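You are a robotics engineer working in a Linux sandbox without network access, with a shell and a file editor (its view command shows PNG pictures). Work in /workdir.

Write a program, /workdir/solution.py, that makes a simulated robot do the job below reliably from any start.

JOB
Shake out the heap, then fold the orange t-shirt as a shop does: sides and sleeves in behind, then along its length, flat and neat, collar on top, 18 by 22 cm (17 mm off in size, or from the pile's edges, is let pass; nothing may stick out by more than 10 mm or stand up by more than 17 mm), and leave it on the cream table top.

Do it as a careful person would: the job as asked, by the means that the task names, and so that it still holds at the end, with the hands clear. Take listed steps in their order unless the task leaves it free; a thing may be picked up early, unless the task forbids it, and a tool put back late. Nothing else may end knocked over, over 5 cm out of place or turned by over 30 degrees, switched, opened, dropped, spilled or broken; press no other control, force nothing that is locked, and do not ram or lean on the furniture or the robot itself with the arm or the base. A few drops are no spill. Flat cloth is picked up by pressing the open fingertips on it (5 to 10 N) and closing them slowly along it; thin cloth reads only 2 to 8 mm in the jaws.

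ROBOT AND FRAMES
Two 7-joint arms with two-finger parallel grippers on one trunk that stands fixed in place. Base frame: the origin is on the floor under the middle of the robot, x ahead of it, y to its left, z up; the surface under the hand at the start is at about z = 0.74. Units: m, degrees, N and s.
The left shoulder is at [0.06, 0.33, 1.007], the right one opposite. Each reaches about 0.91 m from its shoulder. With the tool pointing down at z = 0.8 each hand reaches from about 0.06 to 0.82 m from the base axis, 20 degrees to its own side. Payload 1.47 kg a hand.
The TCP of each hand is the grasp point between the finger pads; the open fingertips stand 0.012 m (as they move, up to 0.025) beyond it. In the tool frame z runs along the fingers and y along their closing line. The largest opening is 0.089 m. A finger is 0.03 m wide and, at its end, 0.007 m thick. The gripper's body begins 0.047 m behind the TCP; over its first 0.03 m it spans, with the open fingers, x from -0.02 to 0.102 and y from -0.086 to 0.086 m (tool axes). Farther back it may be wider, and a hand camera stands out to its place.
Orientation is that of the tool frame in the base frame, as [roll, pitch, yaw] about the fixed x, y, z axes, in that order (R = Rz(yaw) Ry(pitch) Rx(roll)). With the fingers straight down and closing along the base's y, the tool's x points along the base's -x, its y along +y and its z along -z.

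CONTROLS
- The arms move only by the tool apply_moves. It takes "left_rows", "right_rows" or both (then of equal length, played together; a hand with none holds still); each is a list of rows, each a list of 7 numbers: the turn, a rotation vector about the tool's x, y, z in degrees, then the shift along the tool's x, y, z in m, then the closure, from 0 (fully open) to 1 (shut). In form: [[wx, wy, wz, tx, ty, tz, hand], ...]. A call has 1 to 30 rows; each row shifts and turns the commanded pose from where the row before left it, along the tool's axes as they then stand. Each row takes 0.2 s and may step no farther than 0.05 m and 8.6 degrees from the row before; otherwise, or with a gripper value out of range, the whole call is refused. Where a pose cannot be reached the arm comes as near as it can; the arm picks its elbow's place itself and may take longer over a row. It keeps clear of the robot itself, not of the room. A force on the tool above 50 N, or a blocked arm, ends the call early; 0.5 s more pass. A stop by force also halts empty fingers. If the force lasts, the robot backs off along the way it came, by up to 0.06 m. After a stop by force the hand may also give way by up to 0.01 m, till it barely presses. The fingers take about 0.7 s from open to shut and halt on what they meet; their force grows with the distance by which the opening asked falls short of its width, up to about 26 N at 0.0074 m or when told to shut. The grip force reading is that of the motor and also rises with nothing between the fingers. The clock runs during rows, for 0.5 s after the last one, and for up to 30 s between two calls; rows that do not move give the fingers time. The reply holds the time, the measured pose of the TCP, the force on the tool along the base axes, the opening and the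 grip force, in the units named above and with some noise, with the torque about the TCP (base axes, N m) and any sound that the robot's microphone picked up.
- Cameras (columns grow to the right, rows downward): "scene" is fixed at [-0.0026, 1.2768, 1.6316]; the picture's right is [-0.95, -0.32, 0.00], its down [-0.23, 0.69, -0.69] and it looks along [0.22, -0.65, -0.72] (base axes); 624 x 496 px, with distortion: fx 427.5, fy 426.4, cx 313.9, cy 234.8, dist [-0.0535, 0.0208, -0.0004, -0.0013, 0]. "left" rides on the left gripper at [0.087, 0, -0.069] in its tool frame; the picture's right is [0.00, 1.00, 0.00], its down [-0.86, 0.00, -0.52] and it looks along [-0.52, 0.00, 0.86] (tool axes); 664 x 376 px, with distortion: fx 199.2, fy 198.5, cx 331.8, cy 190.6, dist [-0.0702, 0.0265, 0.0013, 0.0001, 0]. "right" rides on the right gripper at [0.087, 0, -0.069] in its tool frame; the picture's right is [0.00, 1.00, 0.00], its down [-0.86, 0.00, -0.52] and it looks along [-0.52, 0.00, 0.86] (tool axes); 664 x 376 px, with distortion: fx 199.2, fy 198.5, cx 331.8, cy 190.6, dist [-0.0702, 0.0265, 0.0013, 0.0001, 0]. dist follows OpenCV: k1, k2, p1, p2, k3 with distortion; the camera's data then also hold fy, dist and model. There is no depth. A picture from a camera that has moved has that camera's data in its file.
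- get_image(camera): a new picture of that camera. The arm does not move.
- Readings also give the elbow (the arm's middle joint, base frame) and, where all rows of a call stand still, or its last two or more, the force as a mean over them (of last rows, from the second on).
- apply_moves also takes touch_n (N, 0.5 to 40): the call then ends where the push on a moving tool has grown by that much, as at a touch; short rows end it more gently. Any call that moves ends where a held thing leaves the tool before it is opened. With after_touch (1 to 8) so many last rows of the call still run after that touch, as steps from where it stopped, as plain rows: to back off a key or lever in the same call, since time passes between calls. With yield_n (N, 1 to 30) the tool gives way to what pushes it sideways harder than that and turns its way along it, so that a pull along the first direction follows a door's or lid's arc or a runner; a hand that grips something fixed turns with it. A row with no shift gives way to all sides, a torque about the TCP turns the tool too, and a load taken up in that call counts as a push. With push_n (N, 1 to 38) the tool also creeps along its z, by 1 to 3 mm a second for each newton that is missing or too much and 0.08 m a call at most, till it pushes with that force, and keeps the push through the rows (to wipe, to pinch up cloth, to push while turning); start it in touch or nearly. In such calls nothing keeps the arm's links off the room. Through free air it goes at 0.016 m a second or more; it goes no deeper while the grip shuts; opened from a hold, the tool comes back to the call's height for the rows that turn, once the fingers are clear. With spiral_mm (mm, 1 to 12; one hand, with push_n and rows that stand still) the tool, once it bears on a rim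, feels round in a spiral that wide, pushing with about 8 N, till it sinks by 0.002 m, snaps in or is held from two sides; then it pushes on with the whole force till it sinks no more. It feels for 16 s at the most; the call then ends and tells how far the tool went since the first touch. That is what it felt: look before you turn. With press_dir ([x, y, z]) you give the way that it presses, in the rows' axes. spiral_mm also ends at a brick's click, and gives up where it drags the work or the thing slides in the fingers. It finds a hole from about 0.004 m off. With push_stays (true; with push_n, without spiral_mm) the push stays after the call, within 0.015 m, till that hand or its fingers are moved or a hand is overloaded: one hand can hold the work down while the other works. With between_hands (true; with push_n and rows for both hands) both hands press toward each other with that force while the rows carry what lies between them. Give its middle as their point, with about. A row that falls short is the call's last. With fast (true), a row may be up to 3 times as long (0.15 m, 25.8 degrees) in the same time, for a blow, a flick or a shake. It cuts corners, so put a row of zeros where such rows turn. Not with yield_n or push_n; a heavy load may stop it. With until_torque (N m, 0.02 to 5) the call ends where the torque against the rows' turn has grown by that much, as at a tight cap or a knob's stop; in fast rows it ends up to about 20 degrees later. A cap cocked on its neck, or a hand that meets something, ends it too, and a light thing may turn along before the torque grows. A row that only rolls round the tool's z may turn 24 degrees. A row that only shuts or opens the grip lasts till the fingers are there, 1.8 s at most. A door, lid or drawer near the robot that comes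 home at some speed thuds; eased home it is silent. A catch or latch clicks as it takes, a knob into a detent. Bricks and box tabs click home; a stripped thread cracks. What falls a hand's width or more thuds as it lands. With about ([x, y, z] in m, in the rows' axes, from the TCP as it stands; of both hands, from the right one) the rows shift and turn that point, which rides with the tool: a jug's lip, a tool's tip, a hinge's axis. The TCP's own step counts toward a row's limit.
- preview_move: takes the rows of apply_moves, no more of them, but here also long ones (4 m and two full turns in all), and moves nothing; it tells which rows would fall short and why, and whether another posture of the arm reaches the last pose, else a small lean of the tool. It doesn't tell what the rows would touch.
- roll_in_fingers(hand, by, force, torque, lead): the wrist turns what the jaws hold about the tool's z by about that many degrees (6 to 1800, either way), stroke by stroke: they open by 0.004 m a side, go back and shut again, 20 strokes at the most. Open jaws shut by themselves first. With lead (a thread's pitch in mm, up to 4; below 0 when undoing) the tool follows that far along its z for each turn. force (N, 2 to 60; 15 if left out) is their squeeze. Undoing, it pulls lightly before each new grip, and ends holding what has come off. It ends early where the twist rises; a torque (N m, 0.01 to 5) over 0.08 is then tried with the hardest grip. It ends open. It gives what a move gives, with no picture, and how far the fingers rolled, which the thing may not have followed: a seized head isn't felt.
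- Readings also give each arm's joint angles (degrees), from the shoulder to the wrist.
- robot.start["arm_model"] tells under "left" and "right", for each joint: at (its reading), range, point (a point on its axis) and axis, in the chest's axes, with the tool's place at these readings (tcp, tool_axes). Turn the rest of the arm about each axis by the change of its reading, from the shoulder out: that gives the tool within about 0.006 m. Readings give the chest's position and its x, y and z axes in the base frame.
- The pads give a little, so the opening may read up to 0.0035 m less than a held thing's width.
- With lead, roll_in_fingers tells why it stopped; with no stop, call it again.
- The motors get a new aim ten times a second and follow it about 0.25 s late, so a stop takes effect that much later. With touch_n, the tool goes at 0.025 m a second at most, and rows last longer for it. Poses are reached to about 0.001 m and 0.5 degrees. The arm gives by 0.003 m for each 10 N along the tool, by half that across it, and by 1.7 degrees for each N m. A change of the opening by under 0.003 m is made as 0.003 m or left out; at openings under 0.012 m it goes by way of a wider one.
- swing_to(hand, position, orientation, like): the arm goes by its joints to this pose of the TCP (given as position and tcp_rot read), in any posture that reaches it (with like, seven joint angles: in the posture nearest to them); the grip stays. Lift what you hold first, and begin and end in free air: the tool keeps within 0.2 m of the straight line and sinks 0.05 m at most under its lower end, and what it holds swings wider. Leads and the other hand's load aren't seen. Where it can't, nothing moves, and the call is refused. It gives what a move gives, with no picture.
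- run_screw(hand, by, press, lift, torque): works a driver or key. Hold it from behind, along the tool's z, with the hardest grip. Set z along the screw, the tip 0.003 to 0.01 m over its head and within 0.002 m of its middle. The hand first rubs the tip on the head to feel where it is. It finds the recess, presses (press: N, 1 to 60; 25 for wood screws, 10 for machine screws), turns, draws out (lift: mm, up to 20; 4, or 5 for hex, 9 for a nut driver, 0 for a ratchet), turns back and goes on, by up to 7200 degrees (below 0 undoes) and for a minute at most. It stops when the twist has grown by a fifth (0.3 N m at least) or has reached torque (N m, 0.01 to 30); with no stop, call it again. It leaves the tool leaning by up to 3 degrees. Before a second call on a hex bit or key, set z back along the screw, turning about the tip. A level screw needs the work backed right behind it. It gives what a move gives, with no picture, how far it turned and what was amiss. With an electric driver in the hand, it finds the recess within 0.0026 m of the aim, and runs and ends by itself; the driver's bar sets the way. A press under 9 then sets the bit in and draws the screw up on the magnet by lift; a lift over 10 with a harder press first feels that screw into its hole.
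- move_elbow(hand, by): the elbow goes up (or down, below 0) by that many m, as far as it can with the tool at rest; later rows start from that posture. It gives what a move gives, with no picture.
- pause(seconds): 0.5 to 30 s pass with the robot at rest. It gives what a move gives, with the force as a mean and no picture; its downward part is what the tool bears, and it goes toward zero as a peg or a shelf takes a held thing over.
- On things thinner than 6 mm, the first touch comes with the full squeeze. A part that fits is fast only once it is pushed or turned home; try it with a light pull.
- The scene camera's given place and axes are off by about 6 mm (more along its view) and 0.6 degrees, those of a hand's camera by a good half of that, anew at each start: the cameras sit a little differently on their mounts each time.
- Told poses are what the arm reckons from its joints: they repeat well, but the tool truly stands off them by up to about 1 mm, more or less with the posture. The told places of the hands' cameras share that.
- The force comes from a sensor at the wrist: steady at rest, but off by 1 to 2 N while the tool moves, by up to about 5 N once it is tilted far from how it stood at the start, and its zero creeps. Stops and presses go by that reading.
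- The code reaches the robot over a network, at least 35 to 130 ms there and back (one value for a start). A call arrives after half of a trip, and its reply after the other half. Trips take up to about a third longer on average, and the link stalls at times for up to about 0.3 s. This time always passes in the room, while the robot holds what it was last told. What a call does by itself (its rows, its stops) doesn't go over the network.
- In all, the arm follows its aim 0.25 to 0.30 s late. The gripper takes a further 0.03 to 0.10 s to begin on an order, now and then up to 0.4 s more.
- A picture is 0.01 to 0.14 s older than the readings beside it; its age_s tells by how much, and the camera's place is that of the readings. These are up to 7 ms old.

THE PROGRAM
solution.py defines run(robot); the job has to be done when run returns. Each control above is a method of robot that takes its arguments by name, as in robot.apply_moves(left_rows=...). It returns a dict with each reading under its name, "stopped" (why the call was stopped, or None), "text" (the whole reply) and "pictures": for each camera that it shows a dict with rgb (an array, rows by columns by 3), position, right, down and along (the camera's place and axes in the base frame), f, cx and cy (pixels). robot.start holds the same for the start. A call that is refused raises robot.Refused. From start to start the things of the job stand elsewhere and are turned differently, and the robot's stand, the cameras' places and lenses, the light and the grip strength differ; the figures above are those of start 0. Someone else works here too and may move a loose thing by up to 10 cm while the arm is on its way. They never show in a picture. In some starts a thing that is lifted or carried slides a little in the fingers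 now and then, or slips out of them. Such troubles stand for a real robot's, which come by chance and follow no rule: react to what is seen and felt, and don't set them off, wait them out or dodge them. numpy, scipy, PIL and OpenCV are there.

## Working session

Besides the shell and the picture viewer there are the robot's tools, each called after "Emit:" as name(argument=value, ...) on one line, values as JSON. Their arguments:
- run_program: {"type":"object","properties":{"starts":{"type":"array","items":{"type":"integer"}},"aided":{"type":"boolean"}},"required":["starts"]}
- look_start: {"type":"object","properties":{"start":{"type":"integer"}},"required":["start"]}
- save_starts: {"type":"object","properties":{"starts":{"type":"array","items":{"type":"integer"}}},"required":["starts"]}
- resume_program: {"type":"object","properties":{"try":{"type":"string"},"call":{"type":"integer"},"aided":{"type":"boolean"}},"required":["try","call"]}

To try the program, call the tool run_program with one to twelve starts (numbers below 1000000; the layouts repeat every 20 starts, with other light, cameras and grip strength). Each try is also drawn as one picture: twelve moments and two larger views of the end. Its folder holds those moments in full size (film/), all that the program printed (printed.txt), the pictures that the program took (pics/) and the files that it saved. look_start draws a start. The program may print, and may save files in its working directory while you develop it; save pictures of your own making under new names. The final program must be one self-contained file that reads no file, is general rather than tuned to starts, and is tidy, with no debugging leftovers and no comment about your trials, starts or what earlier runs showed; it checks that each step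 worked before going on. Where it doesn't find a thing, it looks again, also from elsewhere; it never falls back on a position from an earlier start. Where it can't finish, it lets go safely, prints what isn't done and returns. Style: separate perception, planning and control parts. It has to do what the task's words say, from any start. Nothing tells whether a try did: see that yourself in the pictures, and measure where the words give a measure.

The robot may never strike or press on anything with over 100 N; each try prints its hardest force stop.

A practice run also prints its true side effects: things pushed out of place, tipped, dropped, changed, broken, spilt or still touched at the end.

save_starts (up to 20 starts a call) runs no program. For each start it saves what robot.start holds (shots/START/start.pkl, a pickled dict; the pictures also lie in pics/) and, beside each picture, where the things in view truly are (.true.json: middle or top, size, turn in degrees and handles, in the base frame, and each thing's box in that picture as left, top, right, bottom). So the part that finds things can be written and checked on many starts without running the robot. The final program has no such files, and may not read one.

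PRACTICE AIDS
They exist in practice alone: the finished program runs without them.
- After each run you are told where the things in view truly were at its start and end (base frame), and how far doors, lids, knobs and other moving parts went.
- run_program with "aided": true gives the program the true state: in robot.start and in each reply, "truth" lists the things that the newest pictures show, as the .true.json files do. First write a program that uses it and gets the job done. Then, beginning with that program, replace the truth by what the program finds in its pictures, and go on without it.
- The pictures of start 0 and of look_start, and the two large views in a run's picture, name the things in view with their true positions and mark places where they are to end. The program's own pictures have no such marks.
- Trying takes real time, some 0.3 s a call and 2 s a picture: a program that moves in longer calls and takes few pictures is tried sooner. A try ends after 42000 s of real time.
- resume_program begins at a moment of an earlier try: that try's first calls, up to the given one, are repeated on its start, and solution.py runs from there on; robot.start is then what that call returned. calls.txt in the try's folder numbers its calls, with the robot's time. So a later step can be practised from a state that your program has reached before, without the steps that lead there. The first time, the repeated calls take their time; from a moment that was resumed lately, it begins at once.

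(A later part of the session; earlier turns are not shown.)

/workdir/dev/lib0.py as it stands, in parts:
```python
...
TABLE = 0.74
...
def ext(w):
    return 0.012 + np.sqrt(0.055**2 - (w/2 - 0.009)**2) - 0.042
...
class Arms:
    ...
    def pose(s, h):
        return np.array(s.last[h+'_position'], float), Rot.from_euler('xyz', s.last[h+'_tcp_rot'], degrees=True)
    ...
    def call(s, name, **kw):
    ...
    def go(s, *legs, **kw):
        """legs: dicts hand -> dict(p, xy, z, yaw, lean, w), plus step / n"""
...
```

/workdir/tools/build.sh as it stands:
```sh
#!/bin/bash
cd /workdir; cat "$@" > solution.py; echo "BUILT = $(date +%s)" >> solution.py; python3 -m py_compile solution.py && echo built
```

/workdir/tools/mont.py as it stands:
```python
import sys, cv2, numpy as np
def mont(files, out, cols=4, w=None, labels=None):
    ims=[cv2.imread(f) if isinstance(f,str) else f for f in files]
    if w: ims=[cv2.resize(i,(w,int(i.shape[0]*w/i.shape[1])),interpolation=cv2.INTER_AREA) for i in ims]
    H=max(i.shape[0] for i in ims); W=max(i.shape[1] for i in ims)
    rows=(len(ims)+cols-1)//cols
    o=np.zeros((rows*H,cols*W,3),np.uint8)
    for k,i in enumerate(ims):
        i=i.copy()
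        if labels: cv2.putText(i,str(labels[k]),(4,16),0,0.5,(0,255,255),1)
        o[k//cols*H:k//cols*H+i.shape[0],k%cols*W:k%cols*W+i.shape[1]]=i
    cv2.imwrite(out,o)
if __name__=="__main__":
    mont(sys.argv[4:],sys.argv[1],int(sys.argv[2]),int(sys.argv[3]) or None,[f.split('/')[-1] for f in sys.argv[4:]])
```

```bash
cd /workdir; tail -3 tmp/load.txt; sort -k2 -n tmp/load.txt | tail -1; pkill -f loadavg; for n in 6 9; do grep -v pic runs/004_start$n/printed.txt | head -14| cut -c1-190; done; ls runs/004_start{6,9}/pics/*.png; python3 tools/mont.py tmp/a.png 3 0 $(ls runs/004_start6/pics/*.png | tail -5) $(ls runs/004_start9/pics/*.png | sed -n '4,7p')
```

```text
06:34:18 0.00 0.01 0.05 1/133 1520
06:35:18 0.00 0.00 0.04 1/133 1523
06:36:18 0.05 0.01 0.04 2/128 1537
06:19:17 0.17 0.21 0.16 3/129 1276
began 06:20:04 vm 2
  apply_moves 12 real 10 sim 3.6 clock 3.6 None ('l', [0.6307, 0.3662, 0.8997], [-0.2, 0.0, -0.1], 0.0587)
  apply_moves 4 real 28 sim 1.4 clock 5.0 None ('l', [0.6295, 0.3661, 0.7662], [-0.4, -0.1, 1.9], 0.0587)
  apply_moves 8 real 265 sim 8.5 clock 13.5 None ('l', [0.6313, 0.3668, 0.7689], [-1.5, -0.7, 6.1], 0.0069)
     miss left 0.0051 [-45.2, 48.0, 49.5, 101.0, -45.2, 52.6, -39.0]
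  apply_moves 16 real 90 sim 3.8 clock 17.3 None ('l', [0.4558, 0.1287, 0.9392], [-2.3, 9.2, -10.0], 0.0495)
     miss left 0.0145 [-64.0, 19.6, 97.4, 122.4, -22.7, 64.2, -17.8]
  apply_moves 8 real 8 sim 2.3 clock 19.6 None ('l', [0.505, 0.293, 1.0024], [-0.1, -0.6, -0.2], 0.0888)
     miss left 0.0089 [-111.7, 13.5, 120.4, 118.2, -10.6, 67.9, 102.5]
{'right': {'p': [np.float64(0.4588051706303404), np.float64(0.12363468045255627), 0.9], 'yaw': np.float64(-280.96787218266167), 'w': 0.06}, 'left': {'p': [np.float64(0.48089583474615544), np
  apply_moves 16 real 11 sim 4.5 clock 24.1 None ('l', [0.4813, 0.4062, 0.9014], [-0.1, -0.2, -0.1], 0.0604) ('r', [0.4584, 0.1236, 0.8999], [0.7, 0.0, -0.2], 0.0597)
  apply_moves 4 real 21 sim 1.6 clock 25.7 None ('l', [0.4811, 0.405, 0.7646], [-0.1, -0.1, 0.5], 0.0604) ('r', [0.4599, 0.1248, 0.7653], [0.6, 0.0, 3.5], 0.0597)
  apply_moves 8 real 220 sim 8.2 clock 33.9 None ('l', [0.4821, 0.4056, 0.7671], [-1.7, -0.1, 7.6], 0.0043) ('r', [0.4589, 0.1247, 0.7687], [-1.3, 0.7, 6.8], 0.0076)
     miss right 0.0051 [53.4, 40.0, -5.7, 94.3, 5.2, 45.6, 146.3]
began 06:20:55 vm 2
  apply_moves 12 real 8 sim 3.0 clock 3.0 None ('l', [0.6276, 0.3683, 0.9006], [0.7, 0.2, 0.3], 0.0597)
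  apply_moves 4 real 17 sim 1.4 clock 4.4 None ('l', [0.6288, 0.369, 0.7683], [0.4, 1.0, 5.8], 0.0612)
  apply_moves 8 real 120 sim 3.4 clock 7.8 None ('l', [0.6278, 0.3672, 0.7726], [0.0, 0.2, 7.0], 0.0084)
     miss left 0.0089 [-32.2, 38.9, 32.3, 103.0, -27.6, 46.2, -40.4]
  apply_moves 16 real 126 sim 3.3 clock 11.1 None ('l', [0.4586, 0.1212, 0.8511], [-0.3, 0.0, -0.3], 0.0495)
     miss left 0.0989 [-23.1, 9.4, 51.3, 130.4, -10.1, 44.3, -19.5]
  apply_moves 7 real 16 sim 2.9 clock 14.0 None ('l', [0.5, 0.2995, 1.0009], [-0.2, -0.1, 0.4], 0.0888)
{'right': {'p': [np.float64(0.4688156414321648), np.float64(0.11496490157207882), 0.9], 'yaw': np.float64(-266.60507645788175), 'w': 0.06}, 'left': {'p': [np.float64(0.45964482588021915), np
  apply_moves 14 real 9 sim 3.4 clock 17.4 None ('l', [0.4595, 0.3176, 0.9], [0.0, -0.2, 0.1], 0.06) ('r', [0.4695, 0.1153, 0.9002], [-0.1, -0.4, 0.2], 0.0603)
  apply_moves 4 real 32 sim 2.0 clock 19.4 None ('l', [0.4597, 0.3166, 0.7659], [-0.3, -0.8, 2.8], 0.0603) ('r', [0.4682, 0.116, 0.7665], [-0.1, 0.2, 4.2], 0.06)
  apply_moves 8 real 120 sim 3.4 clock 22.8 None ('l', [0.4618, 0.3162, 0.7695], [-0.2, -0.3, 7.4], 0.0072) ('r', [0.4693, 0.1158, 0.77], [-1.5, 0.0, 6.9], 0.0087)
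     miss left 0.0058 [-104.2, -32.8, 109.5, 139.6, 51.8, 40.7, 56.9]
     miss right 0.0062 [57.3, 40.5, -11.7, 94.0, 10.1, 46.2, 128.0]
runs/004_start6/pics/000_left.png
runs/004_start6/pics/000_right.png
runs/004_start6/pics/000_scene.png
runs/004_start6/pics/009_left.png
runs/004_start6/pics/016_scene.png
runs/004_start6/pics/017_left.png
runs/004_start6/pics/018_right.png
runs/004_start6/pics/020_scene.png
runs/004_start9/pics/000_left.png
runs/004_start9/pics/000_right.png
runs/004_start9/pics/000_scene.png
runs/004_start9/pics/008_left.png
runs/004_start9/pics/015_scene.png
runs/004_start9/pics/016_left.png
runs/004_start9/pics/017_right.png
runs/004_start9/pics/022_left.png
runs/004_start9/pics/023_scene.png
runs/004_start9/pics/027_scene.png
runs/004_start9/pics/028_left.png
runs/004_start9/pics/029_right.png
```

View /workdir/tmp/a.png

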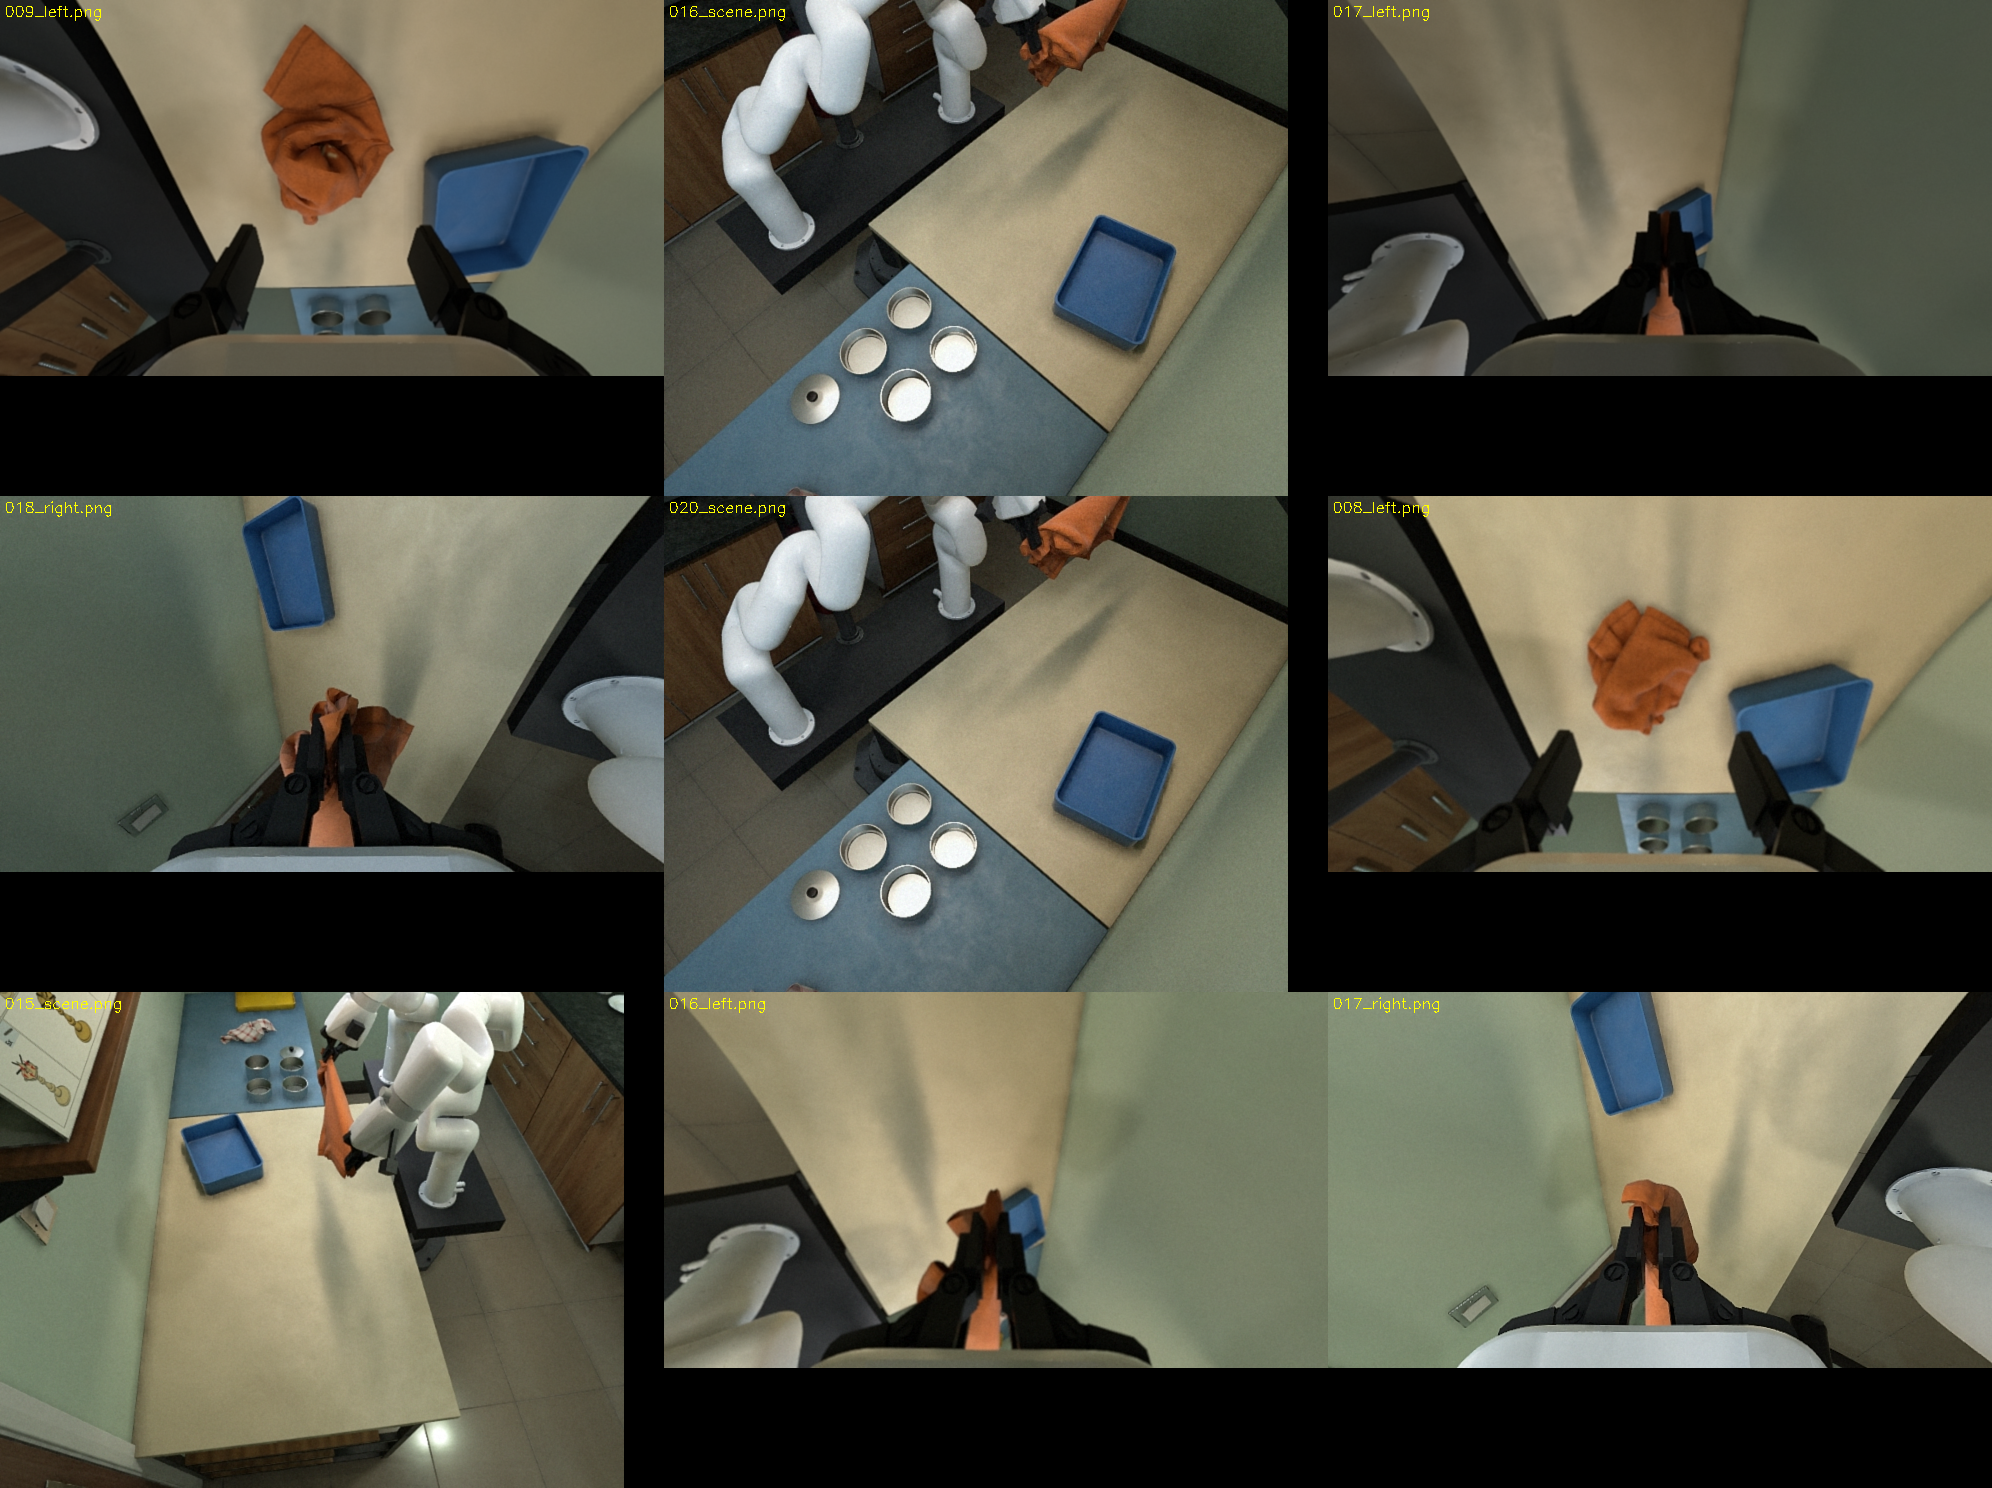

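```bash
cd /workdir; cat > dev/exp3.py <<'E'
def run(robot):
    log = open('log.txt', 'w'); sys.stdout = log
    a = Arms(robot)
    def J(h='left'): print('      joints', a.last[h+'_joint angles'], a.last[h+'_elbow'], a.last[h+'_width'])
    def raw(rows, **kw): a.call('apply_moves', left_rows=rows, **kw); J()
    print('pure roll'); J()
    raw([[0, 0, 22, 0, 0, 0, 0]]*8)
    print('grip rows: still'); raw([[0, 0, 0, 0, 0, 0, c] for c in (.3, .4, .5, .6)])
    print('grip rows: 1.2mm'); raw([[0, 0, 0, 0.0012, 0, 0, c] for c in (.5, .4, .3, .2)])
    print('grip rows: 2.2mm'); raw([[0, 0, 0, 0.0022, 0, 0, c] for c in (.3, .4, .5, .6)])
    print('grip rows: 3.2mm'); raw([[0, 0, 0, -0.0032, 0, 0, c] for c in (.5, .4, .3, .2)])
    print('grip rows: 0.6deg'); raw([[0, 0, 0.6, 0, 0, 0, c] for c in (.3, .4, .5, .6)])
    print('grip rows: 1.2deg'); raw([[0, 0, -1.2, 0, 0, 0, c] for c in (.5, .4, .3, .2)])
    print('grip rows: 2.2deg'); raw([[0, 0, 2.2, 0, 0, 0, c] for c in (.3, .4, .5, .6)])
    print('one row'); raw([[0, 0, 0, 0, 0, 0, 1]]); raw([[0, 0, 0, 0, 0, 0, 0]])
    print('swing')
    a.call('swing_to', hand='left', position=[0.4, 0.7, 0.85], orientation=[180, 0, 90], like=[-47, 10, 0, 110, 0, 50, 40]); J(); print(a.last['text'])
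    a.call('swing_to', hand='right', position=[0.35, -0.1, 1.0], orientation=[180, 0, 0], like=[38, 0, 0, 110, 0, 50, 40]); J('right')
    a = Arms(type('R', (), dict(start=a.last, apply_moves=staticmethod(robot.apply_moves), get_image=staticmethod(robot.get_image), preview_move=staticmethod(robot.preview_move)))())
    for w in (0.089, 0.06, 0.04, 0.0):
        a.go(dict(left=dict(z=TABLE+ext(w)+0.008, w=w), n=4))
        a.go(dict(left=dict(by=[0, 0, -0.015]), n=3), touch_n=3); print('   w', w, 'table', a.last['left_position'][2]-ext(w)+a.last['left_force'][2]*0.0003)
        a.go(dict(left=dict(by=[0, 0, 0.02])))
    print('pinch on bare table')
    a.go(dict(left=dict(z=TABLE+ext(0.04)+0.002, w=0.04), n=2))
    raw([[0, 0, 0, 0, 0, 0, .55], [0, 0, 0, 0, 0, 0, .55], [0, 0, 0, 0, 0, 0, 1]], push_n=7); print(a.last['text'])
    a.state['left'][:3] = a.pose('left')[0]
    a.go(dict(left=dict(z=1.2, w=0)))
    print('shake')
    raw([[0, 0, 0, 0, 0, 0.14*s, 1] for s in (1, -1, 1, -1)], fast=True)
    raw([[0, 0, 0, 0, 0, 0.14*s, 1] for s in (1, 0, -1, 0, 1, 0, -1, 0)], fast=True)
    raw([[0, 0, 0, 0, 0, 0.14*s, 1] for s in (1,)], fast=True)
    raw([[0, 0, 0, 0.14*s, 0, 0, 1] for s in (1, -1, -1, 1)], fast=True)
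    print(robot.preview_move(right_rows=[[0, 0, 0, 0.5, 0, 0, 0]])['text'])
    log.flush()
E
tools/build.sh dev/lib0.py dev/exp3.py
```

```text
built
```

Emit:
run_program(starts=[6], aided=true)

```text
start 6: the program ran to its end; ended at 53 s after 32 calls; force stops 0; side effects: none; picture: runs/005_start6/film.png
truly, at the start (base frame, m): cream table top top [0.597, 0.428, 0.74], turned 90.0 degrees; orange t-shirt middle [0.59, 0.447, 0.772], its own corners (two of the hem, then the upper outer ends) [[0.511, 0.443, 0.741], [0.583, 0.451, 0.741], [0.639, 0.349, 0.741], [0.535, 0.524, 0.741]], the middle of its top edge [0.674, 0.425, 0.745], 20% lying open; shallow tiffin tin middle [0.487, -0.272, 0.763], turned 90.0 degrees; shallow tiffin tin middle [0.632, -0.272, 0.763], turned 90.0 degrees; laundry tub middle [0.806, 0.121, 0.775], turned -78.0 degrees; shallow tiffin tin middle [0.487, -0.412, 0.763], turned 90.0 degrees
truly, at the end (base frame, m): orange t-shirt middle [0.59, 0.447, 0.772], its own corners (two of the hem, then the upper outer ends) [[0.511, 0.443, 0.741], [0.583, 0.451, 0.741], [0.639, 0.349, 0.741], [0.535, 0.524, 0.741]], the middle of its top edge [0.674, 0.425, 0.745], 20% lying open; shallow tiffin tin middle [0.487, -0.272, 0.763], turned 90.0 degrees; shallow tiffin tin middle [0.632, -0.272, 0.763], turned 90.0 degrees; shallow tiffin tin middle [0.487, -0.412, 0.763], turned 90.0 degrees
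```

```bash
cd /workdir; cut -c1-220 runs/005_start6/log.txt | grep -v '^right\|^chest'; python3 tools/mont.py tmp/a.png 2 0 runs/004_start9/pics/023_scene.png runs/004_start9/pics/028_left.png
```

```text
pure roll
      joints [-81.8, -41.3, 44.9, 133.5, 28.3, 79.7, 129.5] [0.073, 0.161, 1.2521] 0.0888
  apply_moves 8 real 6 sim 2.2 clock 2.2 None ('l', [0.3724, 0.4653, 1.0107], [-0.1, -0.4, 0.0], 0.0888)
      joints [-42.9, -28.1, 16.4, 135.1, 7.9, 72.1, -27.2] [0.002, 0.2559, 1.289] 0.0888
grip rows: still
  apply_moves 4 real 6 sim 2.3 clock 4.5 None ('l', [0.3724, 0.4655, 1.0107], [0.0, -0.2, -0.2], 0.0356)
      joints [-43.0, -28.1, 16.3, 135.1, 7.9, 72.1, -27.2] [0.0021, 0.255, 1.2891] 0.0356
grip rows: 1.2mm
  apply_moves 4 real 5 sim 1.4 clock 5.9 None ('l', [0.3762, 0.4658, 1.0104], [-0.1, -0.2, -0.3], 0.0709)
      joints [-43.0, -27.3, 16.6, 134.5, 7.8, 71.9, -26.8] [0.0052, 0.2581, 1.29] 0.0709
grip rows: 2.2mm
  apply_moves 4 real 5 sim 1.5 clock 7.4 None ('l', [0.3855, 0.4665, 1.0112], [-0.1, -0.1, -0.1], 0.0353)
      joints [-43.0, -25.5, 17.1, 133.0, 7.6, 71.6, -26.0] [0.0109, 0.264, 1.2928] 0.0353
grip rows: 3.2mm
  apply_moves 4 real 4 sim 1.4 clock 8.8 None ('l', [0.3729, 0.4659, 1.0103], [0.1, 0.0, 0.0], 0.0716)
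      joints [-42.7, -27.9, 16.1, 135.1, 7.8, 72.0, -27.0] [0.002, 0.2562, 1.29] 0.0716
grip rows: 0.6deg
  apply_moves 4 real 4 sim 1.4 clock 10.2 None ('l', [0.373, 0.4661, 1.0103], [0.0, -0.4, -0.1], 0.036)
      joints [-42.2, -27.8, 15.7, 135.0, 7.5, 71.9, -29.0] [0.001, 0.258, 1.2902] 0.036
grip rows: 1.2deg
  apply_moves 4 real 4 sim 1.5 clock 11.7 None ('l', [0.373, 0.4658, 1.0103], [-0.2, -0.3, -0.2], 0.0713)
      joints [-43.0, -27.9, 16.4, 135.0, 7.9, 72.1, -24.6] [0.0021, 0.2559, 1.29] 0.0713
grip rows: 2.2deg
  apply_moves 4 real 4 sim 1.4 clock 13.1 None ('l', [0.3729, 0.466, 1.0104], [0.0, 0.0, -0.2], 0.0356)
      joints [-41.1, -27.7, 14.8, 135.0, 7.0, 71.9, -32.6] [0.0001, 0.26, 1.2901] 0.0356
one row
  apply_moves 1 real 3 sim 1.3 clock 14.4 None ('l', [0.373, 0.4659, 1.0104], [-0.1, 0.0, -0.1], 0.0)
      joints [-41.0, -27.7, 14.8, 135.0, 7.0, 71.9, -32.6] [0.0001, 0.26, 1.2901] 0.0
  apply_moves 1 real 4 sim 1.4 clock 15.8 None ('l', [0.373, 0.4659, 1.0104], [-0.1, 0.0, -0.1], 0.0888)
      joints [-41.0, -27.7, 14.8, 135.0, 7.0, 71.9, -32.6] [0.0001, 0.26, 1.2901] 0.0888
swing
  swing_to  real 7 sim 2.3 clock 18.1 None
      joints [-46.5, 14.8, -1.0, 118.8, 0.1, 46.4, 42.4] [0.146, 0.422, 1.2771] 0.0888
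clock: 18.1
left_position: [0.4001, 0.7006, 0.8498]
left_tcp_rot: [-179.8, -0.1, 89.9]
left_force: [-0.3, -0.1, 0.0]
left_moment: [0.02, -0.05, 0.0]
left_width: 0.0888
left_grip_force: 0.1
left_joint angles: [-46.5, 14.8, -1.0, 118.8, 0.1, 46.4, 42.4]
left_elbow: [0.146, 0.422, 1.2771]
  swing_to  real 14 sim 4.3 clock 22.4 None
      joints [31.1, -20.5, 6.4, 131.8, 2.4, 68.6, 36.4] [0.011, -0.3529, 1.3001] 0.0888
  apply_moves 4 real 4 sim 1.5 clock 23.9 None ('l', [0.4, 0.7, 0.7602], [0.0, -0.2, 0.3], 0.0888)
  apply_moves 3 real 6 sim 1.3 clock 25.2 stopped in row 3 (left hand): the force on the tool changed by as much as was asked; the commanded pose now lies on the row's line, as far along as the tool got ('l', [0.4005, 0.
     ["stopped in row 3 (left hand): the force on the tool changed by as much as was asked; the commanded pose now lies on the row's line, as far along as the tool got"]
     miss left 0.0073 [-45.9, 26.4, -1.5, 121.0, 1.0, 32.5, 41.7]
   w 0.089 table 0.74032107237741
  apply_moves 1 real 3 sim 1.2 clock 26.4 None ('l', [0.4004, 0.6996, 0.7723], [0.0, 0.1, -0.3], 0.0888)
  apply_moves 4 real 5 sim 1.8 clock 28.2 None ('l', [0.4002, 0.7014, 0.7686], [-0.2, -0.1, -0.1], 0.0597)
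  apply_moves 3 real 4 sim 1.3 clock 29.5 stopped in row 3 (left hand): the force on the tool changed by as much as was asked; the commanded pose now lies on the row's line, as far along as the tool got ('l', [0.4005, 0.
     ["stopped in row 3 (left hand): the force on the tool changed by as much as was asked; the commanded pose now lies on the row's line, as far along as the tool got"]
     miss left 0.0072 [-45.6, 25.2, -1.8, 121.1, 1.4, 33.7, 41.6]
   w 0.06 table 0.7403469398914446
  apply_moves 1 real 3 sim 0.9 clock 30.4 None ('l', [0.3995, 0.6995, 0.7808], [0.0, -0.1, -0.2], 0.0597)
  apply_moves 4 real 4 sim 1.4 clock 31.8 None ('l', [0.4017, 0.7004, 0.7719], [-0.2, 0.0, 0.0], 0.0399)
  apply_moves 3 real 4 sim 1.4 clock 33.2 stopped in row 3 (left hand): the force on the tool changed by as much as was asked; the commanded pose now lies on the row's line, as far along as the tool got ('l', [0.401, 0.7
     ["stopped in row 3 (left hand): the force on the tool changed by as much as was asked; the commanded pose now lies on the row's line, as far along as the tool got"]
     miss left 0.0074 [-44.8, 24.9, -2.4, 121.0, 1.2, 34.1, 42.0]
   w 0.04 table 0.74061122565877
  apply_moves 1 real 2 sim 0.8 clock 34.0 None ('l', [0.3997, 0.699, 0.783], [-0.3, -0.5, -0.2], 0.0399)
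  apply_moves 4 real 5 sim 1.5 clock 35.5 None ('l', [0.4013, 0.7014, 0.7729], [0.0, 0.0, 0.1], 0.0)
  apply_moves 3 real 6 sim 1.3 clock 36.8 stopped in row 3 (left hand): the force on the tool changed by as much as was asked; the commanded pose now lies on the row's line, as far along as the tool got ('l', [0.4018, 0.
     ["stopped in row 3 (left hand): the force on the tool changed by as much as was asked; the commanded pose now lies on the row's line, as far along as the tool got"]
     miss left 0.0068 [-44.7, 24.9, -2.6, 120.8, 1.5, 34.3, 41.4]
   w 0.0 table 0.7397413601349979
  apply_moves 1 real 3 sim 1.0 clock 37.8 None ('l', [0.4015, 0.7003, 0.7839], [-0.3, 0.0, -0.3], 0.0)
pinch on bare table
  apply_moves 2 real 3 sim 1.1 clock 38.9 None ('l', [0.4017, 0.7009, 0.7664], [-0.1, -0.1, -0.1], 0.0403)
  apply_moves 3 real 6 sim 1.6 clock 40.5 None ('l', [0.4011, 0.7014, 0.764], [-2.1, -0.3, 7.3], 0.0)
      joints [-44.7, 25.1, -2.7, 120.7, 2.2, 34.2, 40.7] [0.18, 0.4532, 1.2502] 0.0
clock: 40.5
left_position: [0.4011, 0.7014, 0.764]
left_tcp_rot: [179.9, 0.0, 89.8]
left_force: [-2.1, -0.3, 7.3]
left_mean force: [-1.93, -0.64, 6.31]
left_moment: [0.0, 0.06, 0.02]
left_width: 0.0
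left_grip_force: 20.5
left_joint angles: [-44.7, 25.1, -2.7, 120.7, 2.2, 34.2, 40.7]
left_elbow: [0.18, 0.4532, 1.2502]
left joints allow a turn about the tool's z of: [260.0, -170.0]
  apply_moves 10 real 8 sim 2.6 clock 43.1 None ('l', [0.4009, 0.7016, 1.1968], [0.4, 0.2, -0.6], 0.0)
shake
  apply_moves 4 real 6 sim 2.1 clock 45.2 None ('l', [0.4014, 0.7018, 1.1982], [-0.1, -0.1, -0.7], 0.0)
      joints [-40.4, 13.0, -9.3, 62.0, 2.3, 104.7, 40.9] [0.1431, 0.4119, 1.2811] 0.0
  apply_moves 8 real 9 sim 3.0 clock 48.2 None ('l', [0.4014, 0.7013, 1.1982], [0.0, 0.3, -0.2], 0.0)
      joints [-43.2, 13.1, -5.6, 61.8, 1.5, 105.0, 41.5] [0.1421, 0.4139, 1.2802] 0.0
  apply_moves 1 real 6 sim 1.8 clock 50.0 None ('l', [0.4014, 0.702, 1.0586], [-0.2, -0.1, -0.2], 0.0)
      joints [-41.6, 4.9, -6.2, 96.1, 0.7, 78.9, 41.8] [0.1142, 0.3859, 1.2941] 0.0
  apply_moves 4 real 8 sim 2.6 clock 52.6 None ('l', [0.4023, 0.7006, 1.0602], [-0.2, -0.1, -0.1], 0.0)
      joints [-40.8, 5.1, -6.8, 95.6, 0.6, 79.5, 42.1] [0.1149, 0.3859, 1.2939] 0.0
```

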